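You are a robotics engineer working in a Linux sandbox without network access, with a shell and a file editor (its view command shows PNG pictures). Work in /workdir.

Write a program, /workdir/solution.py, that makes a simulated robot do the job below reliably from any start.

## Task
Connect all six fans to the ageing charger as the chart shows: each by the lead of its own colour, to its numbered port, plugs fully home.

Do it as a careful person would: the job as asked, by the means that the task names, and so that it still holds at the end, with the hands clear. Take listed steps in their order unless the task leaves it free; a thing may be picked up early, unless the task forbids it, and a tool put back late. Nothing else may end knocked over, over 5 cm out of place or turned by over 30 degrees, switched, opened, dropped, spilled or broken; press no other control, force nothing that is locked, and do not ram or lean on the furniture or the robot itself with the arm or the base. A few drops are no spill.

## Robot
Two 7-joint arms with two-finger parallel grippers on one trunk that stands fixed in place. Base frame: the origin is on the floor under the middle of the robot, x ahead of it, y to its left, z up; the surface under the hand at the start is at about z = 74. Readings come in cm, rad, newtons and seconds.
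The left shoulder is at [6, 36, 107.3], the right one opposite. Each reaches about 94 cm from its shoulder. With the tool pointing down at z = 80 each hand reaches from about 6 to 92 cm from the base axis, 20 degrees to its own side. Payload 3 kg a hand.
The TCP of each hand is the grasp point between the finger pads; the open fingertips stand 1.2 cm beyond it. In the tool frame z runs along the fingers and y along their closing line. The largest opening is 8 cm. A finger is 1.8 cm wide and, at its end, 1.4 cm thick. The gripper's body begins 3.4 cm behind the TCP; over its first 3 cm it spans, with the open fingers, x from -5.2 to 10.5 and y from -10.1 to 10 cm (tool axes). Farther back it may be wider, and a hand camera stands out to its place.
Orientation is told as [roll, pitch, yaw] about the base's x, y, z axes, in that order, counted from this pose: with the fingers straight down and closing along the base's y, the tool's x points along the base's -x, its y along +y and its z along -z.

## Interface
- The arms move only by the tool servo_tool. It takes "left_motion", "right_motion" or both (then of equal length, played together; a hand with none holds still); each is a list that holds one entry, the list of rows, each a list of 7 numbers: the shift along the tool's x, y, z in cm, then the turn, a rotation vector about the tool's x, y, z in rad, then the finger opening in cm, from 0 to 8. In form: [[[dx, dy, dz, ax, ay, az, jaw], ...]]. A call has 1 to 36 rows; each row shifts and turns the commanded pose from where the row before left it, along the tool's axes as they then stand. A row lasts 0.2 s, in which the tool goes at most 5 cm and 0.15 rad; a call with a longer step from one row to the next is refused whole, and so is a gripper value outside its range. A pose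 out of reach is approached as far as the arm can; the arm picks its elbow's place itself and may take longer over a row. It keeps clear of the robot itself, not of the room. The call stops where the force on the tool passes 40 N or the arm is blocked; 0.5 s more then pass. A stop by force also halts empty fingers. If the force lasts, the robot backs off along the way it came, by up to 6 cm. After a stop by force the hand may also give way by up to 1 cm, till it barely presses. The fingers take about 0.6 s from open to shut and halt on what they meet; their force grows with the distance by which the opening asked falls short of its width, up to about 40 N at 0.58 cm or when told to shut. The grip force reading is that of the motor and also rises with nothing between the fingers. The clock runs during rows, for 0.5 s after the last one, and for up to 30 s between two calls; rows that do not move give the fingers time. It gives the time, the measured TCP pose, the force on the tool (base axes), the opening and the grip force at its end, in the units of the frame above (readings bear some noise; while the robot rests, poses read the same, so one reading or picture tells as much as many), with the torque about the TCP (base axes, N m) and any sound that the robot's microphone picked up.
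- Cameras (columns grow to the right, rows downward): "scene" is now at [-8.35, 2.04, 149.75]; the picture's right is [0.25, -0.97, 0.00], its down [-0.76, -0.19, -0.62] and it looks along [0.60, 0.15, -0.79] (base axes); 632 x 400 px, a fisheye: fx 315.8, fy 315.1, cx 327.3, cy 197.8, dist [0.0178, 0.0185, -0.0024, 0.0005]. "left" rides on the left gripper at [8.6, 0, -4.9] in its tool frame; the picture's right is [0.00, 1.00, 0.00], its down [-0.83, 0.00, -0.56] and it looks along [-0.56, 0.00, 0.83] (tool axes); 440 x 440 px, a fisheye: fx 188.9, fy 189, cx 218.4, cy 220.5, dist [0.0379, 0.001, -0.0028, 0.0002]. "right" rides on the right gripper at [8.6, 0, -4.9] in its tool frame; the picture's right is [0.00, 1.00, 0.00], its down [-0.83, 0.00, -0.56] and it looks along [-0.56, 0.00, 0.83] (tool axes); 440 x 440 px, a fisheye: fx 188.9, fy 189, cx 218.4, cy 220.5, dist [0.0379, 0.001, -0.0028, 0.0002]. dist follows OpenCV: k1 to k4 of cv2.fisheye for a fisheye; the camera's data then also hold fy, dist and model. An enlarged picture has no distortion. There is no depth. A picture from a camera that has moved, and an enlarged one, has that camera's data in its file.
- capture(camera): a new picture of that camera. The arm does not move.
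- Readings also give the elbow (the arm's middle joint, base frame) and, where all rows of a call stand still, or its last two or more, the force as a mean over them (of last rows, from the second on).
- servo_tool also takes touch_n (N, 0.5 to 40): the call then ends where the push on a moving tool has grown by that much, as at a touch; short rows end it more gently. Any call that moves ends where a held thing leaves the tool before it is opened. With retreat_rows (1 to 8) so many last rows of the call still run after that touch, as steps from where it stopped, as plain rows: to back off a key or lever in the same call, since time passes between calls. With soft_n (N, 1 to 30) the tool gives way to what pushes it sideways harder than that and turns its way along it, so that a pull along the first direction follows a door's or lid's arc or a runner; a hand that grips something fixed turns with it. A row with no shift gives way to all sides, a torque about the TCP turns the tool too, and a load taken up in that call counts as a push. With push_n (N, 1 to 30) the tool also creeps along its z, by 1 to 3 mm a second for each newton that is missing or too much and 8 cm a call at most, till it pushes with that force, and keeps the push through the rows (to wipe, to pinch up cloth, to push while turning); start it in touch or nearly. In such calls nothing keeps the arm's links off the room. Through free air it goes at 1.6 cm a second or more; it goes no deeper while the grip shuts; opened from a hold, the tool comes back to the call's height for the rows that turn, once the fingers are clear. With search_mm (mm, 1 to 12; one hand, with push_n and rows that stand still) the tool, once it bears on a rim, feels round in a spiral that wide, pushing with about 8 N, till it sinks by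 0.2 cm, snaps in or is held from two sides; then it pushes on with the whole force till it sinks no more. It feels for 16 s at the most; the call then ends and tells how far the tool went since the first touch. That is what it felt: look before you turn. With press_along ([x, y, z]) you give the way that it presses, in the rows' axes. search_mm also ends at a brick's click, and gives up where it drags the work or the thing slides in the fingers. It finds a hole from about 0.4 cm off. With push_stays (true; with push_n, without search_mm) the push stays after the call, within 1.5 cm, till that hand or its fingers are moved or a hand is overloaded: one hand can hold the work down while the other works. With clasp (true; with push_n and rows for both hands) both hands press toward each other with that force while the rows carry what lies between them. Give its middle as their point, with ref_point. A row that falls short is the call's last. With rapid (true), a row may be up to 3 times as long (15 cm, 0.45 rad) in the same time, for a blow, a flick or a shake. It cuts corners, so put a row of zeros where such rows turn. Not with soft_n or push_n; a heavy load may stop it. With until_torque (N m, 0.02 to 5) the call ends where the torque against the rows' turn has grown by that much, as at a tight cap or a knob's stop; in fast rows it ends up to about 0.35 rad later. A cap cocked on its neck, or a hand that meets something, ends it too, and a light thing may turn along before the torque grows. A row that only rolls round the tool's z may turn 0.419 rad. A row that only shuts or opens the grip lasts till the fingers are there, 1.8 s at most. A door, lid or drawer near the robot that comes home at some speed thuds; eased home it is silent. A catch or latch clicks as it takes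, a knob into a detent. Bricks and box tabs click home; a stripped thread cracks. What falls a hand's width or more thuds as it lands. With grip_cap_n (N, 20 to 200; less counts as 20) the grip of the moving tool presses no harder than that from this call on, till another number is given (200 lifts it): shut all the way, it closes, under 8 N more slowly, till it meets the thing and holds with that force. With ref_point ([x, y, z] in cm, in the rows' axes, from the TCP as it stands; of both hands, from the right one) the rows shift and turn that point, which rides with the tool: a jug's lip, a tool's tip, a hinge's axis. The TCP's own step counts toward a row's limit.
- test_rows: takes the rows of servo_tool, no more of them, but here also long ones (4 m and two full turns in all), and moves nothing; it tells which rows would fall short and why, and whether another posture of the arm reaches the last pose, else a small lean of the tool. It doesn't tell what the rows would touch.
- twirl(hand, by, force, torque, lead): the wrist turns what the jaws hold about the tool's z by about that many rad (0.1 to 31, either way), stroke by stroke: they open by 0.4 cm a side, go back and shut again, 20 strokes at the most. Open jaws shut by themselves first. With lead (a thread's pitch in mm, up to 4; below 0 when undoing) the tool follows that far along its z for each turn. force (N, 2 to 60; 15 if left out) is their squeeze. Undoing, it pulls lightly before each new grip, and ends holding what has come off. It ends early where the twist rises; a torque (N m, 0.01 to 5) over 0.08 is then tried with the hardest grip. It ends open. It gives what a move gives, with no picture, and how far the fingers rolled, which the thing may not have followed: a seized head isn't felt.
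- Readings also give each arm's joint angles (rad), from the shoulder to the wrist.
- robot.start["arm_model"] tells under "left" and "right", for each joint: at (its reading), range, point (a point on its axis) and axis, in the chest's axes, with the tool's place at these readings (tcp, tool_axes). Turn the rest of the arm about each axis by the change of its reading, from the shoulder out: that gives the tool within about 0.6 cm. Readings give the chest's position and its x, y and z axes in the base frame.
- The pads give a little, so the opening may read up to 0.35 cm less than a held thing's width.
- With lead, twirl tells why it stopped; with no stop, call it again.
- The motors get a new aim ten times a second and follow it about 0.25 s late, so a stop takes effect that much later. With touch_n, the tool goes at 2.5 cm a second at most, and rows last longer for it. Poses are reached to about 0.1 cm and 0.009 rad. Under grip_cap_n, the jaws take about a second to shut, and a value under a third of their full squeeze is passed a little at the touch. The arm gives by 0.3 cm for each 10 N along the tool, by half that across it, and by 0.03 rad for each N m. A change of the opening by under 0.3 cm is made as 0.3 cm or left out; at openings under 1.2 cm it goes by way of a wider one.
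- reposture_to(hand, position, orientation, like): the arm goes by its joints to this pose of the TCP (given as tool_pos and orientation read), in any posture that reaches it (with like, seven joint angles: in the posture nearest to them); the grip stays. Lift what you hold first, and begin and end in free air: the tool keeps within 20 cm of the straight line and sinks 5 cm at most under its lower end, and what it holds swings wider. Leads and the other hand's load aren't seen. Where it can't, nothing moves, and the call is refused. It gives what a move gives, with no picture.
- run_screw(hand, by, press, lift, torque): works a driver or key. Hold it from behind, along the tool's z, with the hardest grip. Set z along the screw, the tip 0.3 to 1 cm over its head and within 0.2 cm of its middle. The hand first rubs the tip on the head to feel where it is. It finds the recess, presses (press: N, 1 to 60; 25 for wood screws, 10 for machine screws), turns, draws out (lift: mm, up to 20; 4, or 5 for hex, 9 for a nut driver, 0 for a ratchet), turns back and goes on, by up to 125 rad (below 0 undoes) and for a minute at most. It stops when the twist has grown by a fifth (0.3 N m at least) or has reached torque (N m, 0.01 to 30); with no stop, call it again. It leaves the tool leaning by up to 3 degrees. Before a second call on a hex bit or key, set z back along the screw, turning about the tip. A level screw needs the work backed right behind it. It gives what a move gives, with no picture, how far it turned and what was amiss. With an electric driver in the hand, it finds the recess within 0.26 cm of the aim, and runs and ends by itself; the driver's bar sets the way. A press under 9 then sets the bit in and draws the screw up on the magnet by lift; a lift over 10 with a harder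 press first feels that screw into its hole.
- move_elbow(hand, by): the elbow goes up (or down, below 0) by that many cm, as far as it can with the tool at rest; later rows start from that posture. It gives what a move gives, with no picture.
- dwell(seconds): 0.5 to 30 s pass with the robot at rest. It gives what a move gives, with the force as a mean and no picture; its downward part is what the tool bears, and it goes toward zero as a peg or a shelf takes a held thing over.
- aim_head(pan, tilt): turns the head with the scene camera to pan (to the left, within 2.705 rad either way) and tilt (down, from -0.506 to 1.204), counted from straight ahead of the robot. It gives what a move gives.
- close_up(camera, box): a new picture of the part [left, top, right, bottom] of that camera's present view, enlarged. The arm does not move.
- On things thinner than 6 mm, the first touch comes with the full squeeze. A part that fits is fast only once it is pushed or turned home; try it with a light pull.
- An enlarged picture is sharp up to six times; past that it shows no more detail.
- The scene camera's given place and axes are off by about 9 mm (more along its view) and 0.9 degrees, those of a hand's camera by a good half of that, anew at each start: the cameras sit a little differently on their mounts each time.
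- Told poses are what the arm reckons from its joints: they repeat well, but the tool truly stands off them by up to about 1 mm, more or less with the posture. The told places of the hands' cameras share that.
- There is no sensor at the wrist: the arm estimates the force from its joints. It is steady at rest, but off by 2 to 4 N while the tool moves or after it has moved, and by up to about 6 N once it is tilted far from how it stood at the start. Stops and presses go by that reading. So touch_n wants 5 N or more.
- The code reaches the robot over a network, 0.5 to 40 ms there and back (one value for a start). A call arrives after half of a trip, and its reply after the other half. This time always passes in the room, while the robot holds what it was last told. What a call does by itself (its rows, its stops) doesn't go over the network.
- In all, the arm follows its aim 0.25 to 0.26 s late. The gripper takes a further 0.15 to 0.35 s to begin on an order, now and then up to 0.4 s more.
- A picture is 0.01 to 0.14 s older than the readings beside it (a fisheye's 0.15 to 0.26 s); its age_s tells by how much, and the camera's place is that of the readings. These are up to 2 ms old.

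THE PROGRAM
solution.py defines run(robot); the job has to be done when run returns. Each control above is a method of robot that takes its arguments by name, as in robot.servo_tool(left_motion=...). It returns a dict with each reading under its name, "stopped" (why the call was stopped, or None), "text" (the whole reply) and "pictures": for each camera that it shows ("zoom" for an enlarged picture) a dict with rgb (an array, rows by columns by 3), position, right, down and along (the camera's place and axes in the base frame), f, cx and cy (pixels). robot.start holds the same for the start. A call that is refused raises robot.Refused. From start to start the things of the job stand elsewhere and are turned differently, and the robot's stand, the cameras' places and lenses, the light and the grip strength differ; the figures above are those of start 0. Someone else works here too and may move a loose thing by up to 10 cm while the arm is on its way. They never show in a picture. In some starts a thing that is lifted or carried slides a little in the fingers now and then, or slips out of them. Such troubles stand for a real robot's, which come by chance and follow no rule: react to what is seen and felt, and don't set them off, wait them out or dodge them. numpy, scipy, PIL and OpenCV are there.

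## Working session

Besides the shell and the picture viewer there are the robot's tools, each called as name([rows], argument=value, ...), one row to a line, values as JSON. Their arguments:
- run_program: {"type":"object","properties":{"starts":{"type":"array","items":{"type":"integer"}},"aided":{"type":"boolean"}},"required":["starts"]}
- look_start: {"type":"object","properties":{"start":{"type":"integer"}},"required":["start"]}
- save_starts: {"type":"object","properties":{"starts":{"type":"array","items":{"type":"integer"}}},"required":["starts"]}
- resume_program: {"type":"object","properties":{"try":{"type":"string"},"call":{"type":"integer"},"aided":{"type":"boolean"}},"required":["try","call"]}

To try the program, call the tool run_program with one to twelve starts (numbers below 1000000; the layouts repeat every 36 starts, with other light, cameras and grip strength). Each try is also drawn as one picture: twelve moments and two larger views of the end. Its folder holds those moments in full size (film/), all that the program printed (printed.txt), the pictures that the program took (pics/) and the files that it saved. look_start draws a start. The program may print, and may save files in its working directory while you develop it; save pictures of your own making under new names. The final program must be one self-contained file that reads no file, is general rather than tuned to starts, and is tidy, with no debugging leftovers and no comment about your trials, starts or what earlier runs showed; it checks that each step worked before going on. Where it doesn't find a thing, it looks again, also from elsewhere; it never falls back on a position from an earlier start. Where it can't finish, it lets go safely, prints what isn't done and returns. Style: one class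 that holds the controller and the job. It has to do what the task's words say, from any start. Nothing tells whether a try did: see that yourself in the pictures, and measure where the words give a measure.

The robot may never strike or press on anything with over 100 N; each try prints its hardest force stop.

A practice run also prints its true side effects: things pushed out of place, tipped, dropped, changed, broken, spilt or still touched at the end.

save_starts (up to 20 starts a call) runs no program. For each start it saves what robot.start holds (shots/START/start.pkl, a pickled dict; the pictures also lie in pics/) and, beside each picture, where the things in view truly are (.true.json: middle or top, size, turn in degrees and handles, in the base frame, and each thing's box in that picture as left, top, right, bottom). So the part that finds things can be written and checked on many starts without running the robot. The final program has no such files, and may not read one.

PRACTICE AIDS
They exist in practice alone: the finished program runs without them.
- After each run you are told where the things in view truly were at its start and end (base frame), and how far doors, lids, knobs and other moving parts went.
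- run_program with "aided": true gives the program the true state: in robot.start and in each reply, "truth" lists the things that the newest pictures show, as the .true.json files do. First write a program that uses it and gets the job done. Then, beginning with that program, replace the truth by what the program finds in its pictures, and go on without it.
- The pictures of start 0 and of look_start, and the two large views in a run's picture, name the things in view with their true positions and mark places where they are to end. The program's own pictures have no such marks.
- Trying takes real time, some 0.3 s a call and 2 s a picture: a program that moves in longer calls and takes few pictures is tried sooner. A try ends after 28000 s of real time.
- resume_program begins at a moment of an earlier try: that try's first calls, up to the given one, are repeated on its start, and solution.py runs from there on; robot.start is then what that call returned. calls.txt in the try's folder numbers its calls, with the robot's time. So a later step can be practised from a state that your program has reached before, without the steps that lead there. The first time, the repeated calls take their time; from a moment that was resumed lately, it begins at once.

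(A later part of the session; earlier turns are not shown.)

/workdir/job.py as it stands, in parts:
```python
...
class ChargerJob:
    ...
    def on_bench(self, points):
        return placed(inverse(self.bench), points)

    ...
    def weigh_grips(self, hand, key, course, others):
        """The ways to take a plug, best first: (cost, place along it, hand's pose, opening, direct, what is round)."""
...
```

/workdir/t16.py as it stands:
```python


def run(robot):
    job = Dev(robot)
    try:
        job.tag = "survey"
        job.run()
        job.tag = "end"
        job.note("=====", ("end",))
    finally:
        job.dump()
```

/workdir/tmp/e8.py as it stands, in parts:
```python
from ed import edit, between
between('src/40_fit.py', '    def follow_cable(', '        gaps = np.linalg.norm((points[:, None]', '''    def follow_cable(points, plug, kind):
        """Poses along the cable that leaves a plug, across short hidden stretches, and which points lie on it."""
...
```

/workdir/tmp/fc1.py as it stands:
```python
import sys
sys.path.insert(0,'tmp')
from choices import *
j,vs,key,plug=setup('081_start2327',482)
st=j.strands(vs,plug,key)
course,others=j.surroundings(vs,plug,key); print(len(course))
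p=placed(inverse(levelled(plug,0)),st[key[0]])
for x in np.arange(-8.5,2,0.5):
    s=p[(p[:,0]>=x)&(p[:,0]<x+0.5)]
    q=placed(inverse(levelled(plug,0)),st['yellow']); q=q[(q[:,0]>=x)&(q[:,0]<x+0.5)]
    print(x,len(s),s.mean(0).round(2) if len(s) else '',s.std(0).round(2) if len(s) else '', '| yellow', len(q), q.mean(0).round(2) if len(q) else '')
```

```bash
cd /workdir; sed -i "s#src/40_fit.py#src/50_grasp.py#" tmp/e8.py; cat src/50_grasp.py
```

```text
    # ---------------------------------------------------------------- what lies round a plug

    def strands(self, views, plug, key):
        """For each colour, the points round a plug at which the views agree on a cable or another plug."""
        heights = np.arange(-1.5, 6, 0.16)
        points = placed(levelled(plug, 0), grid(np.arange(-8.5, 5, CELL), np.arange(-6, 6, CELL), heights))
        labels = []
        for view in views:
            label = np.pad(self.labels(view, plug, key), 1, constant_values=UNSEEN)
            pixels = np.clip(self.project(view, points).round() + 1, 0, np.array(label.shape[::-1]) - 1).astype(int)
            labels.append(label[pixels[..., 1], pixels[..., 0]])
        labels = np.array(labels)
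        excused = ((labels == UNSEEN) & (heights < 4)) | ((labels != BARE) & (heights < plug[2, 3] - TABLE_Z + 0.2))
        before_face = self.on_bench(points)[..., 0] < -0.5
        found = {}
        for index, colour in enumerate(COLOURS):
            votes = labels == index
            agreed = (votes | excused | ((labels == ITSELF) & (colour == key[0]))).all(0)
            taken = before_face & (votes.sum(0) > 1) & agreed
            runs = ndimage.label(taken, np.pad(np.ones((1, 1, 3)), ((1, 1), (1, 1), (0, 0))))[0][taken] - 1
            middles = np.array([np.bincount(runs, axis) / np.bincount(runs) for axis in points[taken].T]).T
            found[colour] = middles[(np.bincount(runs) > 1) & (middles[:, 2] > TABLE_Z - 0.3)]
        return found

    @staticmethod
    def follow_cable(points, plug, kind):
        """Poses along the cable that leaves a plug, and which of the points lie on it."""
        course = [plug @ pose(x=-PLUG_SIZE[kind][0] / 2 - back) for back in (0.1, 0.7)]
        while len(course) < 12:
            near = points[np.linalg.norm((points - placed(course[-1], [-0.7, 0, 0])) * [1, 1, 0.6], axis=1) < 0.5]
            if len(near) < 3:
                break
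            x, y, z = course[-2][:3, 3] - near.mean(0)
            course.append(pose(*near.mean(0), pitch=-np.arctan2(z, np.hypot(x, y)), yaw=np.arctan2(y, x)))
        gaps = np.linalg.norm((points[:, None] - np.array(course)[:, :3, 3]) * [1, 1, 0.6], axis=2)
        return course[3::2], gaps.min(1) < 0.65

    def other_plugs(self, view, place, key):
        """Points on the other loose plugs round a place, with their metal, which looks much like the table."""
        middle, span, points = self.on_bench(place[:3, 3]), np.arange(-7, 7, 0.15), []
        for colour in filter(self.loose_ends, COLOURS):
            found = self.spot_plugs([view], colour, self.loose_ends(colour), middle[0] + span, middle[1] + span)
            for (_, kind), plug in found.items():
                length, width, height = np.array(PLUG_SIZE[kind]) / 2
                if colour != key[0] or np.linalg.norm((plug - self.plugs[key])[:2, 3]) > 1.1:
                    xs, ys = np.arange(-length, length + METAL[kind], CELL), np.arange(-width, width, CELL)
                    points.append(self.box(plug, xs, ys, [height - 0.3]))
        return points

    def surroundings(self, views, plug, key):
        """Places to hold the cable by behind a plug at this pose, and the points of all else that is round it."""
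        strands = self.strands(views, plug, key)
        course, own = self.follow_cable(strands[key[0]], plug, key[1])
        strands[key[0]] = strands[key[0]][~own]
        return course, np.concatenate([*strands.values(), *self.other_plugs(views[0], plug, key)])

    # ---------------------------------------------------------------- picking up and laying down

    def neighbours(self, key):
        """The plugs whose ports are so near that they leave no room for a finger."""
        return {other for other, port in self.ports.items() if 0 < abs(self.ports[key][1, 3] - port[1, 3]) < 4}

    def has_neighbour(self, key):
        return bool(self.neighbours(key) & self.seated)

    def holds_for(self, key):
        """Where along the plug the fingers may stand while it goes in, the best place first."""
        if key[1] == "narrow":
            return -0.8, -0.4, -1.2, -0.1, -1.55
        return (REAR_HOLD,) if self.has_neighbour(key) else (-1.1, -0.7, -1.4, -0.3, REAR_HOLD)

    def home(self, key):
        """The pose of a plug that is fully in its port."""
        return self.bench @ self.ports[key] @ pose(x=RECESS[key[1]] - PLUG_SIZE[key[1]][0] / 2)

    def reaches_port(self, hand, key):
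        return self.overreach(hand, self.home(key) @ pose(self.holds_for(key)[0] + 0.5, 0, 1)) < 1

    def body_clears(self, target):
        """Whether the gripper's hub, rail and camera keep off the table, the charger, the fans and the seated plugs."""
        solids = [self.box(self.bench, [0, 1.5], np.arange(-31, 31.1, 0.5), [7.3])]
        for key in self.seated:
            length, width, height = np.array(PLUG_SIZE[key[1]]) / 2
            solids.append(self.box(self.home(key), [-length, 0], [-width, width], [height]))
            solids.append(self.box(self.home(key), [-length - 0.8], [0], [0.25]))
        x, y, z = placed(inverse(target), np.concatenate(solids)).T
        hub, rail = (np.hypot(x, y) < 5.6) & (z > 4.05), (np.abs(x) < 2) & (np.abs(y) < 10.4) & (z > 3)
        camera = (x < 0) & (x > -11) & (np.abs(y) < 3.5) & (z > 3)
        lowest = self.box(target, [-10.5, 2], [-10, 10], [3.2])[:, 2].min()
        return not (hub | rail | camera).any() and lowest > TABLE_Z + 1.2

    def can_stand(self, hand, target):
        return self.overreach(hand, target) < 1 and self.wrist_turns(hand, target) and self.body_clears(target)

    def finger_pose(self, place, height, tip, skew, lean, on_cable):
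        """The hand's pose round a place on a plug or its cable, with the fingertips that far over its underside."""
        _, pitch, yaw = angles(place)
        depth, least = (0.6, 0.05) if on_cable else (height / 2 - tip, tip)
        target = pose(*place[:3, 3], pitch=pitch * lean, yaw=yaw + skew) @ pose(z=FINGER_TIP - depth)
        lowest = self.box(target, [-FINGER_WIDTH / 2, FINGER_WIDTH / 2], [0], [-FINGER_TIP])[:, 2].min() - TABLE_Z
        return pose(z=least - lowest) @ target if place[2, 3] < TABLE_Z + 0.5 or lowest < least else target

    def grips(self, hand, key, course):
        """All ways to take a plug: (place along it, cost, hand's pose, width to hold, whether it can go in so)."""
        plug = self.plugs[key]
        holds = self.holds_for(key) if self.reaches_port(hand, key) and abs(angles(plug)[0]) < ON_EDGE else ()
        size = np.abs(plug[2, [[2, 1], [1, 2]]]) @ PLUG_SIZE[key[1]][1:] / np.hypot(*plug[2, 1:3])
        places = {along: (plug @ pose(x=along), *size) for along in holds + (-0.5, 0.2, -1.2, 0.9, REAR_HOLD)}
        places.update({CABLE_HOLD - index: (place, 0.6, 0.5) for index, place in enumerate(course)})
        for along, tip, skew, lean in itertools.product(places, (LOW_TIP, HIGH_TIP), SKEWS, (1, 0.6, 0)):
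            place, width, height = places[along]
            on_cable, by_rear = along < REAR_HOLD, along < -1.5
            too_skew = abs(skew) > 0.7 and abs(along) > 0.6 and not on_cable
            if too_skew or (by_rear and tip == HIGH_TIP) or (on_cable and lean):
                continue
            target = self.finger_pose(place, height, tip, skew, lean, on_cable)
            if not self.can_stand(hand, target):
                continue
            slant = abs(angles(place)[1]) * (1 - lean)
            direct = along in holds and abs(skew) < (0.2 if along == REAR_HOLD else 0.4) and slant < 0.16
            if direct:
                cost = 0.1 * holds.index(along) + (6 if by_rear else 2) * abs(skew) + slant
            else:
                cost = 2 + 0.1 * abs(along + 0.5) + on_cable * -along / 3 + 1.4 * abs(skew)
            cost += 0.8 * (tip == HIGH_TIP) + 0.01 * (1 - lean)
            yield along, cost, target, width / np.cos(skew) + FINGER_WIDTH * abs(np.tan(skew)), direct

    def weigh_grips(self, hand, key, course, others):
        """The ways to take a plug, best first: (cost, place along it, hand's pose, opening, direct, what is round)."""
        low = others[:, 2] < self.plugs[key][2, 3] + PLUG_SIZE[key[1]][2] / 2 + 0.25
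        thickness, choices = FINGER_THICKNESS + 0.15 * len(self.barred[key]), []
        for along, cost, target, across, direct in self.grips(hand, key, course):
            cost += sum(np.interp(abs(along - failed), [0.3, 1.2], [3, 0]) for failed in self.barred[key])
            x, y, z = placed(inverse(target), others).T
            level = (low if along >= REAR_HOLD else z < -0.3) & (z > -FINGER_TIP - 0.08)
            gaps = np.abs(y[level & (np.abs(x) < FINGER_WIDTH / 2 + 0.05)]) - across / 2
            for play in (0.4, 0.22):
                pinched, hit = ((gaps < reach).sum() * CELL ** 2 for reach in (play, play + thickness))
                crowding = min(6 * hit, 3 + hit) + 4 * pinched + 0.2 * (play < 0.3)
                choices.append((cost + crowding, along, target, across + 2 * play, direct, others))
        return sorted(choices, key=lambda choice: choice[0])

    def grips_farther(self, hand, key, course):
        """Follows the cable of a plug that is hard to get at, till there are ways to take it."""
        choices, more = [], course
        while more and not choices and len(course) < 20:
            stand_in, foremost = course[-1] @ pose(x=PLUG_SIZE[key[1]][0] / 2), CABLE_HOLD - len(course)
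            more, others = self.surroundings(self.look_round(hand, stand_in), stand_in, key)
            course = course + more
            self.note("farther", [self.on_bench(place[:3, 3]) for place in more])
            choices = [choice for choice in self.weigh_grips(hand, key, course, others) if choice[1] <= foremost]
        return choices

    def choose_grip(self, hand, key, course, others):
        """The best way to take a plug, or None; it looks farther on if that is poor, or if neither hand has one."""
        choices = self.weigh_grips(hand, key, course, others)
        if choices[0][0] > POOR_GRIP if choices else self.unable.get(key):
            choices += self.grips_farther(hand, key, course)
        self.unable[key] = None if choices else hand
        best = min(choices, key=lambda choice: choice[0], default=None)
        self.note("grip", best and (round(best[0], 2), float(best[1]), round(best[2][2, 3] - TABLE_Z - FINGER_TIP, 2), round(best[3], 2), best[4], angles(inverse(self.plugs[key]) @ best[2])))
        return best and best[1:]

    def way_in(self, over, opening, others):
        """Where the shut fingers can come down to push aside the cables that hang over a plug; None if none does."""
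        x, y, z = placed(inverse(over), others).T
        x, y = x[z > -FINGER_TIP - 0.1], y[z > -FINGER_TIP - 0.1]

        def crowding(ahead, aside, gap):
            beside = np.abs(x - ahead) < FINGER_WIDTH / 2 + 0.4
            return (beside & (np.abs(y - aside) < gap / 2 + FINGER_THICKNESS + 0.25)).sum()

        if crowding(0, 0, opening) < 4:
            return None
        shifts = sorted(grid(np.arange(-4, 3.1, 0.5), np.arange(-4, 4.1, 0.5)).reshape(-1, 2),
                        key=lambda shift: np.linalg.norm(shift) + 0.5 * crowding(*shift, 0))
        return next(filter(self.body_clears, (over @ pose(*shift) for shift in shifts)), over)

    def top(self, key):
        """The height of a loose plug's upper edge over the table."""
        return self.plugs[key][2, 3] - TABLE_Z + np.abs(self.plugs[key][2, 1:3]) @ PLUG_SIZE[key[1]][1:] / 2

    def sides_to_fall(self, key, course):
        """The sides not yet tried to which a plug on edge may be rolled: as it leans, else first as its cable bends."""
        roll, level = angles(self.plugs[key])[0], levelled(self.plugs[key], 0)
        bend = np.copysign(1, sum(placed(inverse(level), place[:3, 3])[1] for place in course[:4]))
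        sides = [np.sign(roll)] if abs(roll) < 1.2 else [bend, -bend]
        return [side for side in sides if abs(roll) > ON_EDGE and side not in self.toppled[key]]

    def topple(self, hand, key, side, others):
        """Rolls a plug that stands on edge flat under one fingertip; returns whether there was room for that."""
        plug, (_, width, height) = self.plugs[key], PLUG_SIZE[key[1]]
        level, opening = levelled(plug @ pose(x=-0.2), 0), width + 0.8
        spans = [(ROUNDING - size / 2, size / 2 - ROUNDING) for size in (width, height)]
        edge = max(self.box(inverse(level) @ plug, [-0.2], *spans), key=lambda point: point[2] - 0.5 * side * point[1])
        fingertip = pose(0, -side * (0.4 + opening / 2), FINGER_TIP)
        over = level @ pose(0, edge[1], edge[2] + ROUNDING + 0.4, roll=-side * 0.12) @ fingertip
        end = level @ pose(0, side * 2.5, 0.5, roll=-side * 0.12) @ fingertip
        self.note("topple", side, [(self.can_stand(hand, at), self.way_in(at, opening, others) is None) for at in (over, end)])
        if not all(self.can_stand(hand, at) and self.way_in(at, opening, others) is None for at in (over, end)):
            return False
        self.set_jaw(hand, 3.5)
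        way = lifted(over, SAFE_HEIGHT), pose(z=3) @ over, pose(z=1) @ over, over
        if not self.move(hand, *way, jaw=opening, settle=3):
            lag = pose(*(over - self.hand_pose(hand))[:3, 3])
            self.move(hand, pose(z=-1.2) @ lag @ over, step=0.2, touch_n=6, settle=1, pressing=True)
            for _ in range(8):
                self.aim[hand] = self.hand_pose(hand)
                onward = pose(*level[:3, 1] * 0.45 * side) @ self.aim[hand]
                stopped = self.move(hand, onward, step=0.1, push_n=8, settle=1, pressing=True)
                self.note("rolled", (inverse(level) @ self.hand_pose(hand) @ pose(0, side * opening / 2, -FINGER_TIP))[:3, 3], self.force(hand))
                if stopped or placed(self.hand_pose(hand), [0, side * opening / 2, -FINGER_TIP])[2] < TABLE_Z + 0.45:
                    break
        self.aim[hand] = self.hand_pose(hand)
        self.rise(hand)
        return True

    def take(self, hand, key, along, target, opening, others):
        """Comes down round a plug and shuts the fingers on it; returns whether they hold something."""
        over = lifted(pose(z=1.1 if along < REAR_HOLD else 0.5) @ target, self.top(key) + FINGER_TIP + 0.2)
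        entry = self.way_in(over, opening, others)
        self.note("entry", None if entry is None else (inverse(over) @ entry)[:2, 3])
        first, jaw = (over, opening) if entry is None else (entry, 0)
        if self.move(hand, lifted(first, SAFE_HEIGHT), first @ pose(z=5.5), jaw=jaw, settle=1):
            return False
        if self.move(hand, first @ pose(z=1.5), first @ pose(z=0.5), first, step=2, settle=1 + (entry is None)):
            return False
        if entry is not None and (self.move(hand, over, step=0.8, settle=1) or self.ease_open(hand, opening)):
            return False
        lag = pose(*(over - self.hand_pose(hand))[:3, 3])
        self.move(hand, lag @ target, step=0.2, touch_n=7, settle=1, pressing=True)
        short = (inverse(target) @ self.hand_pose(hand))[2, 3]
        self.note("down", lag[:3, 3], (inverse(target) @ self.hand_pose(hand))[:3, 3])
        return short < 0.45 and self.set_jaw(hand, 0) > 0.12

    def lift_out(self, hand, key, others):
        """Lifts a plug, drawing it back first from under any cable; returns why it was stopped, or None."""
        tip = placed(inverse(self.aim[hand]) @ self.plugs[key], [PLUG_SIZE[key[1]][0] / 2 + METAL[key[1]], 0, 0])
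        x, y, z = placed(inverse(self.aim[hand]), others).T
        over = x[(x > -0.5) & (x < tip[0] + 0.3) & (np.abs(y - tip[1]) < 0.8) & (z > tip[2] + 0.25)]
        start = pose(z=0.7) @ self.aim[hand]
        back = start @ pose(x=-min(tip[0] + 0.6 - over.min(), 4.5)) if len(over) > 3 else start
        back = back if self.can_stand(hand, back) else start
        self.note("unhook", (inverse(start) @ back)[0, 3])
        return self.move(hand, start, back, lifted(back, CARRY_HEIGHT), step=1.5, pressing=True)

    def hooked_side(self, hand):
        """The side of the finger that has a cable lying across its pad or its link, or zero."""
        sides, half = (1, -1), self.state[hand + "_grip_width"] / 2
        along, out = grid(np.arange(-0.6, 0.55, 0.1), np.arange(0.15, 2.7, 0.05)).reshape(-1, 2).T
        bands = [np.stack([along, side * (half + out), np.interp(out, [1.2, 2.7], [PAD_TOP, 2])], 1) for side in sides]
        view = self.close_up(hand, placed(self.hand_pose(hand), bands))
        bright, tint = (self.seen_at(view, placed(view["hand"], bands), layer) for layer in self.tints(view))
        hues = [self.hue_match(tint, 3.0, colour) for colour in COLOURS if colour != "white"]
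        coloured = (np.max(hues, 0) > 0.5) & (bright > 25)
        white = bright > np.median(bright[:, out > 1.3], 1).max() * np.where(out < 0.68, 0.85, 1.6)
        covered = (coloured | white).mean(1)
        self.note("pads", covered)
        return sides[covered.argmax()] if covered.max() > 0.02 else 0

    def rise(self, hand):
        """Lifts the empty hand, and tips off any cable that has caught on a finger."""
        self.move(hand, pose(z=1.5) @ self.aim[hand], self.raised(hand, SAFE_HEIGHT), step=2.5)
        back = np.clip(self.on_bench(self.aim[hand][:3, 3])[0] + 16, 0, 8)
        unturn = pose(yaw=-np.clip(angles(self.aim[hand])[2], -0.6, 0.6))
        start = self.drawn_back(self.aim[hand], back) @ unturn
        for roll, height in TIPS:
            side = self.hooked_side(hand)
            if not side:
                break
            upright = levelled(start, height) @ pose(y=side * 3)
            self.move(hand, self.raised(hand, height), upright @ pose(roll=side * roll), jaw=8, step=1.5, settle=STILL)
            self.move(hand, upright, settle=2)
            self.in_doubt = True

    def let_go(self, hand):
        self.ease_open(hand, self.state[hand + "_grip_width"] + 0.92)
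        self.rise(hand)

    def anchor(self, view, key, xs, ys):
        """Follows a loose plug's cable over the table; returns the point that it gets to and the length up to there."""
        frame, cell, spots = self.bench @ pose(z=0.5), xs[1] - xs[0], grid(xs, ys)
        mask = self.top_view([view], lambda view: view["masks"][key[0]], frame, xs, ys)
        lead = ndimage.binary_dilation(mask > 0.15, iterations=2)
        plug = self.on_plane(view, self.project(view, self.plugs[key][:3, 3]), frame[:3, 3], frame[:3, 2])
        away = np.linalg.norm(spots - placed(inverse(frame), plug)[:2], axis=2)
        front = reached = away <= away.min() + 1
        length = 1.0
        for step in range(int(17 / cell)):
            stride = ndimage.generate_binary_structure(2, 1 + step % 2)
            grown = ndimage.binary_dilation(reached, stride) & lead & ~reached
            if grown.any():
                front, reached, length = grown, reached | grown, length + cell
        return spots[front][away[front].argmax()], length

    def trail(self, key, target):
        """How far ahead of the fingers a plug lies once they have shut at this pose."""
        x, y, _ = placed(inverse(target), self.plugs[key][:3, 3])
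        return np.copysign(np.hypot(x, y), x)

    def free_spot(self, hand, key, target):
        """Where the hand can lay a plug taken at this pose.

        The spot is clear of other leads, draws the plug's cable rather than pushes it, and leaves a connected lead
        slack if that should be dragged along.
        """
        if abs(self.trail(key, target)) > LONG_TRAIL:
            room = self.on_bench(target[:3, 3])[0] + 28
            return levelled(self.drawn_back(target, np.clip(room, 0, LONG_TRAIL + 2)), LAY_HEIGHT)
        plug, cell = self.plugs[key], 0.25
        here = self.on_bench(plug[:3, 3])
        self.hover(hand, placed(self.bench, [min(here[0] - 10, -20), here[1], 26]))
        view = self.read_table(self.close_up(hand, self.box(self.bench, [-28, -2], here[1] + np.array([-17, 17]), [0])))
        xs, ys = np.arange(-36, -0.5, cell), np.arange(-46, 46, cell)
        anchor, length = self.anchor(view, key, xs, ys)
        tangled = abs(angles(plug)[0]) > 0.4 or here[2] > 2
        others = view["clutter"] * (1 - 0.8 * cv2.dilate(view["masks"][key[0]], np.ones((5, 5))))
        layers = [self.top_view([view], lambda _: others, self.bench @ pose(z=z), xs, ys) for z in (0.3, 0.8, 2.2)]
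        clutter = np.abs(layers).mean(0)
        spots = grid(xs + 1, ys)
        x, y = np.moveaxis(spots, -1, 0)

        def distance(point):
            return np.linalg.norm(spots - point[:2], axis=2)

        near, far = (ndimage.uniform_filter(clutter, size, mode="constant", cval=1) for size in ((16, 24), (24, 32)))
        cost = np.interp(x, [-12, -7], [1, 0.5]) * (50 * near + 12 * far)
        cost += sum(4 * np.exp(-(distance(self.on_bench(self.plugs[other][:3, 3])) / 4) ** 2)
                    for other in self.plugs if other != key)
        cost += sum(4 * np.exp(-(distance(point) / 5) ** 2) for point in self.awkward[key])
        self.awkward[key].append(here)
        cost += 0.22 * distance(here) + 0.03 * np.abs(y - self.ports[key][1, 3])
        cost += 0.6 * np.maximum(length + 7 * tangled - distance(anchor), 0) + 0.3 * np.maximum(-22 - x, 0)
        for colour in itertools.filterfalse(self.loose_ends, COLOURS):
            lead = self.top_view([view], lambda _: view["masks"][colour], self.bench @ pose(z=0.5), xs, ys) > 0.5
            if lead[distance(here) < 3].any():
                cost += np.maximum(sum(distance(self.ports[colour, kind][:, 3]) for kind in ENDS) - SLACK_LENGTH, 0)
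        cost[(x > -7) | (distance(self.ports[self.other_end(key)][:, 3]) > 38)] = np.inf
        leeway = np.interp(x, [-18, -12, -7], [np.pi if abs(angles(plug)[0]) > ON_EDGE else 1.2, 1.2, 0.5])
        yaws = np.clip(np.arctan2(y - anchor[1], x - anchor[0]), -leeway, leeway)
        pitch = np.clip(angles(plug)[1], 0, 0.4)
        takers = [taker for taker in HANDS if self.reaches_port(taker, key)] or HANDS
        self.note("anchor", anchor, length, tangled)
        self.note("keep", dict(plugs=dict(self.plugs), key=key, target=target, seated=set(self.seated)))
        for index in np.argsort(cost, axis=None)[:6000]:
            spot = self.bench @ pose(x.flat[index], y.flat[index], LAY_HEIGHT, yaw=yaws.flat[index])
            next_grips = [pose(x=0.8) @ pose(*spot[:3, 3], pitch=pitch, yaw=yaw) @ pose(x=-0.8)
                          for yaw in (angles(spot)[2], np.clip(angles(plug)[2], -1.3, 1.3))]
            rest = spot @ pose(x=-self.trail(key, target))
            can_take = (all(self.can_stand(taker, grip) for grip in next_grips) for taker in takers)
            if self.can_stand(hand, rest) and any(can_take):
                return rest
        return levelled(target, LAY_HEIGHT)

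    def lay_down(self, hand, target):
        """Carries what the hand holds over the hanging cables to a pose on the table, and leaves it there."""
        while not self.body_clears(target):
            target = self.drawn_back(target, 0.5)
        self.note("lay", self.on_bench(target[:3, 3]), angles(target)[2])
        way = self.raised(hand, CARRY_HEIGHT), lifted(target, CARRY_HEIGHT), lifted(target, LAY_HEIGHT + 2.5)
        if not self.move(hand, *way, step=1.5, turn=0.1):
            self.move(hand, pose(z=0.4) @ target, step=0.3, touch_n=7, settle=1, pressing=True)
        if self.state[hand + "_grip_width"] < 0.6:
            self.set_jaw(hand, 4.5)
        self.let_go(hand)
```

```bash
cd /workdir; cat src/00_head.py src/70_job.py; cat tmp/choices.py
```

```text
"""Connects six fans to the ageing charger, as the chart behind it shows.

Lengths are in cm. Poses are 4 x 4 matrices with x ahead, y to the left and z up:
the bench's origin lies on the table under the middle of the charger's face, a hand's at its
TCP, a port's in its mouth and a plug's in the middle of its body, with x toward the metal.
"""
import collections
import contextlib
import functools
import itertools

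import cv2
import numpy as np
from scipy import ndimage
from scipy.optimize import least_squares, linear_sum_assignment
from scipy.spatial.transform import Rotation

# The robot
HANDS = ("left", "right")
SIDE = {"left": 1, "right": -1}
TOOL_AXES = np.diag([-1.0, 1.0, -1.0])
FINGER_TIP, FINGER_WIDTH, FINGER_THICKNESS, PAD_TOP = 1.2, 1.8, 1.65, 0.6
WRIST_REACH, WRIST_RANGE = 70.5, (-3.0, 1.9)
TABLE_Z = 74.0

# The leads: the wide plug goes into the charger, the narrow one into the fan
ENDS = ("wide", "narrow")
PLUG_SIZE = {"wide": (2.6, 1.6, 0.8), "narrow": (2.35, 1.2, 0.65)}
ROUNDING, SLACK_LENGTH = 0.15, 48
METAL = {"wide": 0.9, "narrow": 0.65}
LEAD_COLOURS = {"blue": (0.8, 1.3, 1.85), "yellow": (2.4, 2.0, 0.58), "green": (0.8, 1.55, 1.1),
                "purple": (1.38, 1.02, 1.7), "white": (2.5, 2.35, 2.2), "pink": (2.2, 1.33, 1.5)}
COLOURS = tuple(LEAD_COLOURS)

# The bench, in its own axes, and the chart's digits as 5 x 8 patterns of ink
PORT_SIZE = {"wide": (1.33, 0.58), "narrow": (0.96, 0.38)}
RECESS = {"wide": 0.0, "narrow": 0.15}
CHARGER_PORTS = [(0.0, y, 4.0) for y in (7.5, 4.5, 1.5, -1.5, -4.5, -7.5)]
FAN_PORTS = [(0.0, y, 5.0) for y in (28.5, 21.5, 14.5, -14.5, -21.5, -28.5)]
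FAN_COLOURS = {"blue": (0.95, 1.01, 1.04), "yellow": (1.24, 1.08, 0.67), "green": (0.94, 1.08, 0.99),
               "purple": (1.01, 0.96, 1.03), "white": (1.04, 1.0, 0.96), "pink": (1.19, 0.91, 0.9)}
CHART_X = 15.0
DIGITS = ("15982 99993 24994 02995 02996 01898 01899 01799", "49960 99794 98395 22594 02980 18920 49854 69999",
          "49961 99695 33496 00993 11497 79199 59799 17994", "18981 29991 39891 58593 86593 98896 66798 00295",
          "99992 89662 79651 69796 23198 79289 59798 16884", "48861 88694 98152 99772 79797 79298 59698 17994")

# Looking: the head's (pan, tilt), a hand camera's (distance, bearing, elevation), and labels of pixels
HEAD_VIEWS = ((0.0, 0.8), (0.3, 0.75), (-0.3, 0.75), (0.0, 0.55), (0.0, 1.0))
CHARGER_VIEWS = ((30, 0, 0.7), (23, -0.2, 0.7), (18, 0.4, 0.65), (15, -0.2, 1.0), (18, -0.9, 0.65),
                 (27, -0.3, 0.8), (21, 0.1, 0.55), (25, 0.3, 0.6))
RACK_VIEWS = ((17, 0, 0.6), (20, -0.3, 0.6), (14, 0.2, 0.7))
BARE, ITSELF, UNSEEN = -1, -2, -3
CELL = 0.12

# Handling: heights over the table, grips, the (roll, height) that tips a cable off a finger, and patience
SAFE_HEIGHT, CARRY_HEIGHT, LAY_HEIGHT = 10.5, 8.0, 1.4
LOW_TIP, HIGH_TIP = 0.12, 0.42
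REAR_HOLD, CABLE_HOLD, LONG_TRAIL = -1.8, -3.0, 10.0
ON_EDGE, POOR_GRIP, HARD_PUSH = 0.65, 6.5, 20
SKEWS = (0, 0.15, -0.15, 0.3, -0.3, 0.6, -0.6, 0.85, -0.85, 1.1, -1.1)
TIPS = ((0.8, 11), (1.1, 13), (1.3, 14), (1.3, 17))
STILL = 4
ATTEMPTS, ROUNDS = 16, 12


def pose(x=0.0, y=0.0, z=0.0, roll=0.0, pitch=0.0, yaw=0.0):
    matrix = np.eye(4)
    matrix[:3, :3] = Rotation.from_euler("xyz", [roll, pitch, yaw]).as_matrix()
    matrix[:3, 3] = x, y, z
    return matrix


def angles(matrix):
    return Rotation.from_matrix(matrix[:3, :3]).as_euler("xyz")


def placed(matrix, points):
    return np.asarray(points, float) @ matrix[:3, :3].T + matrix[:3, 3]


def inverse(matrix):
    return np.linalg.inv(matrix)


def lifted(matrix, height):
    """The pose, raised to at least that height over the table."""
    return pose(z=max(0, TABLE_Z + height - matrix[2, 3])) @ matrix


def levelled(matrix, height):
    """The pose, set upright at that height over the table."""
    return pose(*matrix[:2, 3], TABLE_Z + height, yaw=angles(matrix)[2])


def grid(*axes):
    return np.stack(np.meshgrid(*axes, indexing="ij"), -1)


    # ---------------------------------------------------------------- the job

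    def choose_hand(self, key):
        def cost(hand):
            grip = levelled(self.plugs[key], LAY_HEIGHT) @ pose(x=self.holds_for(key)[0])
            pick, port = self.overreach(hand, grip), self.overreach(hand, self.home(key))
            faults = 40 * (self.unable.get(key) == hand) + 20 * (pick > 0.8)
            faults += 15 * (not self.wrist_turns(hand, grip)) + 10 * (not self.reaches_port(hand, key))
            return faults + max(pick, port, -4) - 1.5 * (hand == self.active) + 0.01 * port

        return min(HANDS, key=cost)

    def hindrance(self, key, other):
        """How much plugging in one plug will drag another about, or hang a cable in the way of taking it."""
        port, plug = self.ports[key][:2, 3], inverse(self.bench) @ self.plugs[key]
        way = placed(plug, [-20, 0, 0])[:2] - port
        share = np.linspace(0, 1, 25)[:, None]
        end = way * 22 / np.linalg.norm(way)
        cable = port + (1 - share) ** 2 * [-3, 0] + 2 * share * (1 - share) * [-13, 0] + share ** 2 * end
        grip = placed(inverse(self.bench) @ self.plugs[other], [-1, 0, 0])[:2]
        gap = np.linalg.norm(cable - grip, axis=1).min()
        hangs = np.exp(-(gap / 3.5) ** 2) * np.interp(grip[0], [-14, -9], [2.5, 0.7])
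        if key[0] == other[0]:
            drags = 0.13 * max(abs(port[1] - plug[1, 3]) - 5, 0) + 0.3 * (key[1] == "wide")
        else:
            drags = 0.3 * ((grip[1] - port[1]) * (grip[1] - plug[1, 3]) < 0)
        return hangs + drags * np.interp(grip[0], [-13, -7], [0.8, 1.5])

    def next_plug(self):
        """The first plug of the order that hangs the fewest cables over plugs that are still loose."""
        keys = frozenset(key for key in self.plugs if self.attempts[key] < ATTEMPTS)
        hindrance = {pair: self.hindrance(*pair) for pair in itertools.permutations(keys, 2)}
        neighbours = {key: self.neighbours(key) for key in keys}

        def cost(first, rest):
            hemmed_in = len(neighbours[first] - rest) == 2
            return sum(hindrance[first, other] for other in rest - {first}) + 0.3 * hemmed_in + least(rest - {first})

        @functools.lru_cache(None)
        def least(rest):
            return min((cost(first, rest) for first in rest), default=0)

        def bother(key):
            other_hand = self.choose_hand(key) != self.active
            return cost(key, keys) + 0.03 * other_hand + 0.7 * max(self.attempts[key] - 3, 0)

        return min(sorted(keys), default=None, key=bother)

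    def search_table(self):
        """Looks over the table while a loose plug's place is unknown."""
        for hand in sorted(HANDS, key=lambda hand: hand != self.active):
            if len(self.plugs) + len(self.seated) < len(self.ports):
                self.map_leads(self.look_over(hand))

    def connect(self, key):
        """Makes one attempt at a plug: puts it in, or lays it where it is easier to take."""
        self.attempts[key] += 1
        (key, views), hand = self.inspect(key), self.active
        if views is None:
            return
        if np.linalg.norm((self.plugs[key] - self.home(key))[:3, 3]) < 1:
            return self.seat(key)
        course, others = self.surroundings(views, self.plugs[key], key)
        self.note("keep", dict(plug=self.plugs[key], key=key, seated=set(self.seated)))
        for side in self.sides_to_fall(key, course):
            if self.topple(hand, key, side, others):
                return self.toppled[key].append(side)
        self.toppled[key].clear()
        grip = self.choose_grip(hand, key, course, others)
        if grip is None:
            return
        along, target, opening, direct, others = grip
        rest = levelled(target, LAY_HEIGHT) if direct else self.free_spot(hand, key, target)
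        if not self.take(hand, key, along, target, opening, others):
            self.barred[key].append(along)
            return self.let_go(hand)
        lying = inverse(self.hand_pose(hand)) @ self.plugs[key]
        yaw = np.interp(self.overlap(key[1], lying), [0.5, 1], [angles(lying)[2], 0])
        held = pose(lying[0, 3], np.sin(yaw), lying[2, 3], pitch=angles(lying)[1], yaw=yaw)
        self.note("took", self.state[hand + "_grip_width"], held[:3, 3])
        ready = direct and self.holding(hand, key[1]) and self.fit_to_push(key, held)
        if not self.lift_out(hand, key, others) and ready and self.plug_in(hand, key, held):
            return self.seat(key)
        self.barred[key] = self.barred[key] + [along] if direct else []
        if self.state[hand + "_grip_width"] < 0.12:
            del self.plugs[key]
            return self.let_go(hand)
        self.plugs[key] = levelled(rest @ pose(x=self.trail(key, target)), 0.4)
        self.lay_down(hand, rest)

    def seat(self, key):
        self.seated.add(key)
        del self.plugs[key]

    def unfinished(self):
        return [key for key in itertools.product(COLOURS, ENDS) if key not in self.seated or key in self.slack]

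    def work(self):
        """Presses home what is slack, plugs in all that is loose, and checks the ports."""
        for key, (hand, plug) in self.slack.items():
            self.press_home(hand, key, plug)
        self.search_table()
        while (key := self.next_plug()) is not None:
            self.note("=====", key)
            self.connect(key)
            if self.in_doubt:
                self.check_ports()
            self.search_table()
        self.check_ports()

    def put_down(self, hand):
        """Leaves whatever the hand holds on the table before the bench."""
        if self.jaw[hand] == 0 and self.state[hand + "_grip_width"] > 0.12:
            self.move(hand, self.drawn_back(self.aim[hand], 2), step=1)
            self.lay_down(hand, levelled(self.aim[hand], LAY_HEIGHT))
        else:
            self.let_go(hand)

    def guarded(self, step):
        """Runs a step of the job; if that breaks off, the hand at work lets go safely."""
        try:
            return step()
        except Exception as trouble:
            self.note("TROUBLE", __import__("traceback").format_exc())
            print(f"A step broke off: {trouble!r}")
                self.put_down(self.active)
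            return False

    def run(self):
        if any(self.guarded(self.survey) for _ in range(3)):
            for _ in range(ROUNDS):
                if any(self.attempts[key] < ATTEMPTS for key in self.unfinished()):
                    self.guarded(self.work)
        if self.active:
            self.guarded(functools.partial(self.park, self.active))
        for colour, kind in self.unfinished():
            print(f"Not done: the {colour} lead is not fully home in {'the charger' if kind == 'wide' else 'its fan'}.")
        if not self.unfinished():
            print("All six fans are connected as the chart shows.")
import sys
from lv import *
from devjob import *
def setup(run,call):
    j=load(run); j.note=lambda *a:None
    idx=[i for i,v in enumerate(j.log) if v['call']==call][0]
    v=j.log[idx]; vs=j.log[idx-2:idx+1]
    key,plug=v['key'],v['plug']; j.seated=v['seated']; j.bench=v['bench']
    j.plugs={key:plug}; j.barred=collections.defaultdict(list)
    j.active=v['camera']
    for w in vs: j.read_table(w)
    return j,vs,key,plug
def table(j,hand,key,course,others,n=8,f=lambda hit:min(6*hit,3+hit)):
    low = others[others[:, 2] < j.plugs[key][2, 3] + PLUG_SIZE[key[1]][2] / 2 + 0.25]
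    ch=[]
    for along,cost,target,across,direct in j.grips(hand,key,course):
        x,y,z=placed(inverse(target),low).T
        beside=(np.abs(x)<FINGER_WIDTH/2+0.05)&(z>-FINGER_TIP-0.08)
        for play in (0.4,0.22):
            hit=(beside&(np.abs(y)<across/2+play+FINGER_THICKNESS)).sum()*CELL**2
            inside=(beside&(np.abs(y)<across/2+play)).sum()*CELL**2
            ch.append((round(cost+f(hit)+0.2*(play<0.3),2),round(cost,2),round(hit,2),round(inside,2),along,round(target[2,3]-TABLE_Z-FINGER_TIP,2),round(angles(inverse(j.plugs[key])@target)[2],2),play,bool(direct)))
    ch.sort()
    for c in ch[:n]: print('   ',[float(x) for x in c])
if __name__=='__main__':
  for a in sys.argv[1:]:
    run,call=a.split(':')
    j,vs,key,plug=setup(run,int(call))
    course,others=j.surroundings(vs,plug,key)
    print(a,key,len(course))
    table(j,j.active,key,course,others,5)
    print('  --')
    table(j,j.active,key,course,others,5,lambda hit:min(9*hit,4+hit))
```

```bash
cd /workdir; grep -n "missed\[key\]\|from farther off" src/30_find.py; PYTHONPATH=$PYTHONPATH:. python3 tmp/e8.py && ./build.sh t16.py; cat >> tmp/fc1.py <<'E'
print([j.on_bench(c[:3,3]).round(1) for c in course])
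for c in j.weigh_grips('left',key,course,others)[:8]: print(round(c[0],2),c[1],j.on_bench(c[2][:3,3]).round(1),round(c[3],2),c[4])
E
PYTHONPATH=$PYTHONPATH:. python3 tmp/fc1.py; cat build.sh
```

```text
165:        """Looks at a plug from three places, from farther off if it was missed before.
169:        scale = (1.0, 1.45, 1.2, 1.7)[len(self.missed[key]) % 4]
179:                self.missed[key].clear()
181:        self.missed[key].append(self.plugs.pop(key)[:3, 3])
4
-8.5 8 [-8.28 -0.73  1.02] [0.18 0.07 0.07] | yellow 0 
-8.0 7 [-7.73 -0.62  1.12] [0.14 0.08 0.04] | yellow 1 [-7.54 -0.96  0.98]
-7.5 8 [-7.24 -0.54  1.16] [0.13 0.06 0.03] | yellow 7 [-7.21 -0.91  1.09]
-7.0 8 [-6.76 -0.42  1.17] [0.13 0.06 0.04] | yellow 8 [-6.76 -0.9   1.25]
-6.5 6 [-6.28 -0.36  1.22] [0.15 0.07 0.05] | yellow 7 [-6.25 -0.82  1.46]
-6.0 7 [-5.79 -0.27  1.27] [0.17 0.05 0.04] | yellow 10 [-5.74 -0.76  1.72]
-5.5 2 [-5.14 -0.12  1.38] [0.12 0.   0.08] | yellow 9 [-5.18 -0.64  1.99]
-5.0 0   | yellow 8 [-4.72 -0.51  2.27]
-4.5 0   | yellow 8 [-4.24 -0.39  2.59]
-4.0 1 [-3.58  0.    1.06] [0. 0. 0.] | yellow 9 [-3.75 -0.25  2.9 ]
-3.5 5 [-3.29  0.07  1.  ] [0.12 0.06 0.03] | yellow 10 [-3.27 -0.08  3.25]
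-3.0 0   | yellow 10 [-2.74  0.16  3.66]
-2.5 0   | yellow 10 [-2.19  0.4   4.07]
-2.0 6 [-1.76 -0.04  0.89] [0.13 0.06 0.14] | yellow 8 [-1.72  0.6   4.42]
-1.5 0   | yellow 8 [-1.24  0.66  4.66]
-1.0 0   | yellow 11 [-0.75  0.52  4.83]
-0.5 0   | yellow 18 [-0.25  0.18  5.06]
0.0 0   | yellow 44 [ 0.27 -0.34  5.19]
0.5 0   | yellow 47 [ 0.81 -0.59  4.98]
1.0 0   | yellow 47 [ 1.27 -0.79  4.73]
1.5 0   | yellow 28 [ 1.72 -0.88  4.5 ]
[array([-5.4, 19.3,  1. ]), array([-6.5, 18.5,  1.1]), array([-7.4, 17.2,  1.2]), array([-8.3, 16.2,  1.1])]
3.9 -4.0 [-6.5 18.5  1.7] 1.68 False
4.1 -4.0 [-6.5 18.5  1.7] 1.32 False
4.11 -4.0 [-6.5 18.5  1.7] 1.98 False
4.31 -4.0 [-6.5 18.5  1.7] 1.62 False
4.88 -4.0 [-6.5 18.5  1.7] 2.76 False
5.08 -4.0 [-6.5 18.5  1.7] 2.4 False
6.35 -4.0 [-6.5 18.5  1.7] 3.76 False
6.55 -4.0 [-6.5 18.5  1.7] 3.4 False
#!/bin/bash
# build.sh [tail]  -> job.py (always) and solution.py (job.py + dev tail + tail)
cd /workdir; cat src/*.py > job.py; cat job.py devtail.py > devjob.py; cat devjob.py $1 > solution.py
```

```bash
cd /workdir; cat mkres.py; cat t17.py; cat t16.py; python3 mkres.py 081_start2327 472 t17.py; tail -30 solution.py | cut -c1-200
```

```text
# mkres.py run call tail : build a resume program
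import sys,pickle,subprocess,glob
run,call,tail=sys.argv[1],int(sys.argv[2]),sys.argv[3]
d=pickle.load(open(f'runs/{run}/log.pkl','rb'))
print(sorted(d['snaps']))
open('tmp/tail.py','w').write(f'\nBLOB = "{d["snaps"][call]}"\n'+open(tail).read())
subprocess.run(['./build.sh','tmp/tail.py'])


def run(robot):
    job = Dev.resumed(robot, BLOB)
    job.survey = lambda: True
    try:
        job.run()
        job.note("=====", ("end",))
    finally:
        job.dump()


def run(robot):
    job = Dev(robot)
    try:
        job.tag = "survey"
        job.run()
        job.tag = "end"
        job.note("=====", ("end",))
    finally:
        job.dump()
[33, 60, 87, 115, 147, 175, 202, 223, 252, 271, 293, 323, 352, 381, 407, 432, 472, 482, 490, 498, 506, 514, 522, 530, 538, 546, 554, 562, 588]
        if items[0] == "keep":
            return self.log[-1].update(items[1])
        if items[0] == "=====":
            self.tag = " ".join(items[1])
            items += (self.state["left_elbow"][2], self.state["right_elbow"][2])
            self.snap()
        self.out.write(" ".join(map(str, [f"{self.state['t']:.0f} #{self.calls}", *[round(float(i), 3) if isinstance(i, (float, np.floating)) else i for i in items]])) + '\n')
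        self.out.flush()

    def as_view(self, camera, picture):
        view = super().as_view(camera, picture)
        self.calls += 1
        self.log.append(dict(view, tag=self.tag, bench=self.bench, t=self.state["t"], call=self.calls, width=self.state.get(camera + "_grip_width")))
        return view

    def dump(self):
        data = {k: v for k, v in self.__dict__.items() if k not in ("robot", "note", "out")}
        pickle.dump(data, open("log.pkl", "wb"))

BLOB = "eJzt2AuUXGV9APBJdnaT8JJHigvHw4nggSU0PIVQDd4hwU5gyEoCQYSsYXZ3dmc2+3J3xrBAJIWGEBjkkYuliBhK1XJKEUFojJZZfIA8AiIoVSgSY2vYiAS1EJ7pnZldIoRs1rY5PT3n9zub+ebe+33/+//+3zd3Z7M0fl1tbaxiSdhQrEnnusLym3hnpi0f


def run(robot):
    job = Dev.resumed(robot, BLOB)
    job.survey = lambda: True
    try:
        job.run()
        job.note("=====", ("end",))
    finally:
        job.dump()
```

resume_program(try="081_start2327", call=472)

```text
start 2327: the program crashed; ended at 934 s after 239 calls; force stops 0; side effects: none; picture: runs/083_start2327/film.png
truly, at the start (base frame, cm): blue charge lead middle [51.0, 36.6, 74.2]; blue wide plug middle [61.2, 27.0, 74.4], turned -125.0 degrees; blue narrow plug middle [63.5, 30.3, 74.4], turned -125.0 degrees; yellow charge lead middle [45.2, 18.9, 74.2]; yellow wide plug middle [56.8, 11.4, 74.4], turned -111.0 degrees; yellow narrow plug middle [58.7, 15.2, 74.4], turned -115.0 degrees; green charge lead middle [55.0, 21.5, 74.2]; green wide plug middle [66.5, 13.6, 74.4], turned -116.0 degrees; green narrow plug middle [68.2, 17.2, 74.4], turned -116.0 degrees; purple charge lead middle [54.7, 11.4, 74.2]; purple wide plug middle [67.2, 7.4, 74.4], turned -124.0 degrees; purple narrow plug middle [66.6, 3.1, 74.4], turned -117.0 degrees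; white charge lead middle [54.0, -6.7, 74.2]; white wide plug middle [66.9, -12.0, 74.4], turned -121.0 degrees; white narrow plug middle [64.8, -15.4, 74.4], turned -121.0 degrees; pink charge lead middle [50.3, -22.6, 74.2]
truly, at the end (base frame, cm): blue charge lead middle [59.6, 18.7, 76.3]; blue wide plug middle [71.7, 6.5, 78.0], turned -91.0 degrees; blue narrow plug middle [71.9, 30.4, 79.0], turned -90.0 degrees; yellow charge lead middle [60.2, 9.8, 76.0]; yellow wide plug middle [71.7, 0.4, 78.0], turned -88.0 degrees; yellow narrow plug middle [71.9, 23.4, 79.0], turned -90.0 degrees; green charge lead middle [58.7, 11.6, 75.7]; green wide plug middle [71.7, 9.5, 78.0], turned -91.0 degrees; green narrow plug middle [71.9, 16.5, 79.0], turned -90.0 degrees; purple charge lead middle [59.8, -4.6, 76.0]; purple wide plug middle [71.7, -5.5, 78.0], turned -90.0 degrees; purple narrow plug middle [71.9, -12.5, 79.0], turned -90.0 degrees; white charge lead middle [59.7, -8.3, 75.8]; white wide plug middle [71.7, 3.5, 78.0], turned -90.0 degrees; white narrow plug middle [71.9, -19.5, 79.0], turned -90.0 degrees; pink charge lead middle [59.8, -14.7, 76.1]
All six fans are connected as the chart shows.
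Traceback (most recent call last):
  File "solution.py", line 1604, in run
    job.dump()
    ~~~~~~~~^^
  File "solution.py", line 1592, in dump
    pickle.dump(data, open("log.pkl", "wb"))
    ~~~~~~~~~~~^^^^^^^^^^^^^^^^^^^^^^^^^^^^^
AttributeError: Can't get local object 'run.<locals>.<lambda>'
```

```bash
cd /workdir; cat mkfinal.py; python3 mkfinal.py; cp final.py solution.py; cp final.py tmp/final_v15.py; rm -rf tmp/src_v15; cp -r src tmp/src_v15; wc solution.py; awk 'length>120' solution.py; grep -n "note(" solution.py; python3 -m pyflakes solution.py 2>&1 | head
```

```text
import re, ast, subprocess, glob
text = "".join(open(f).read() for f in sorted(glob.glob("src/*.py")))
lines = [l for l in text.split("\n") if not re.match(r"\s*self\.note\(", l)]
text = "\n".join(lines).rstrip("\n") + "\n\n\ndef run(robot):\n    ChargerJob(robot).run()\n"
tree = ast.parse(text)
open("final.py", "w").write(text)
assert "note" not in re.sub(r"notes those", "", text)
# unused locals, constants, methods, attributes
for fn in ast.walk(tree):
    if isinstance(fn, ast.FunctionDef):
        stores = {n.id for n in ast.walk(fn) if isinstance(n, ast.Name) and isinstance(n.ctx, ast.Store)} | {a.arg for a in fn.args.args}
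        loads = {n.id for n in ast.walk(fn) if isinstance(n, ast.Name) and isinstance(n.ctx, ast.Load)}
        if stores - loads - {"_"}: print(fn.name, "unused", stores - loads - {"_"})
        if fn.name not in ("__init__",) and len(re.findall(r"\b" + fn.name + r"\b", text)) < 2: print("method unused", fn.name)
for name in set(re.findall(r"\b[A-Z][A-Z_]{2,}\b", text)):
    if len(re.findall(r"\b" + name + r"\b", text)) < 2: print("const", name)
for name in set(re.findall(r"self\.(\w+)", text)):
    if len(re.findall(r"self\." + name + r"\b", text)) < 2 and f"def {name}(" not in text: print("attr", name)
print(len(text.split("\n")), "lines; longest", max(map(len, text.split("\n"))), "; over 130:", sum(len(l) > 130 for l in text.split("\n")))
const MORPH_CLOSE
const TCP
const TM_CCORR
const INTER_AREA
const INTER_LINEAR
1511 lines; longest 120 ; over 130: 0
 1510  9936 84345 solution.py
python3.13: No module named pyflakes
```

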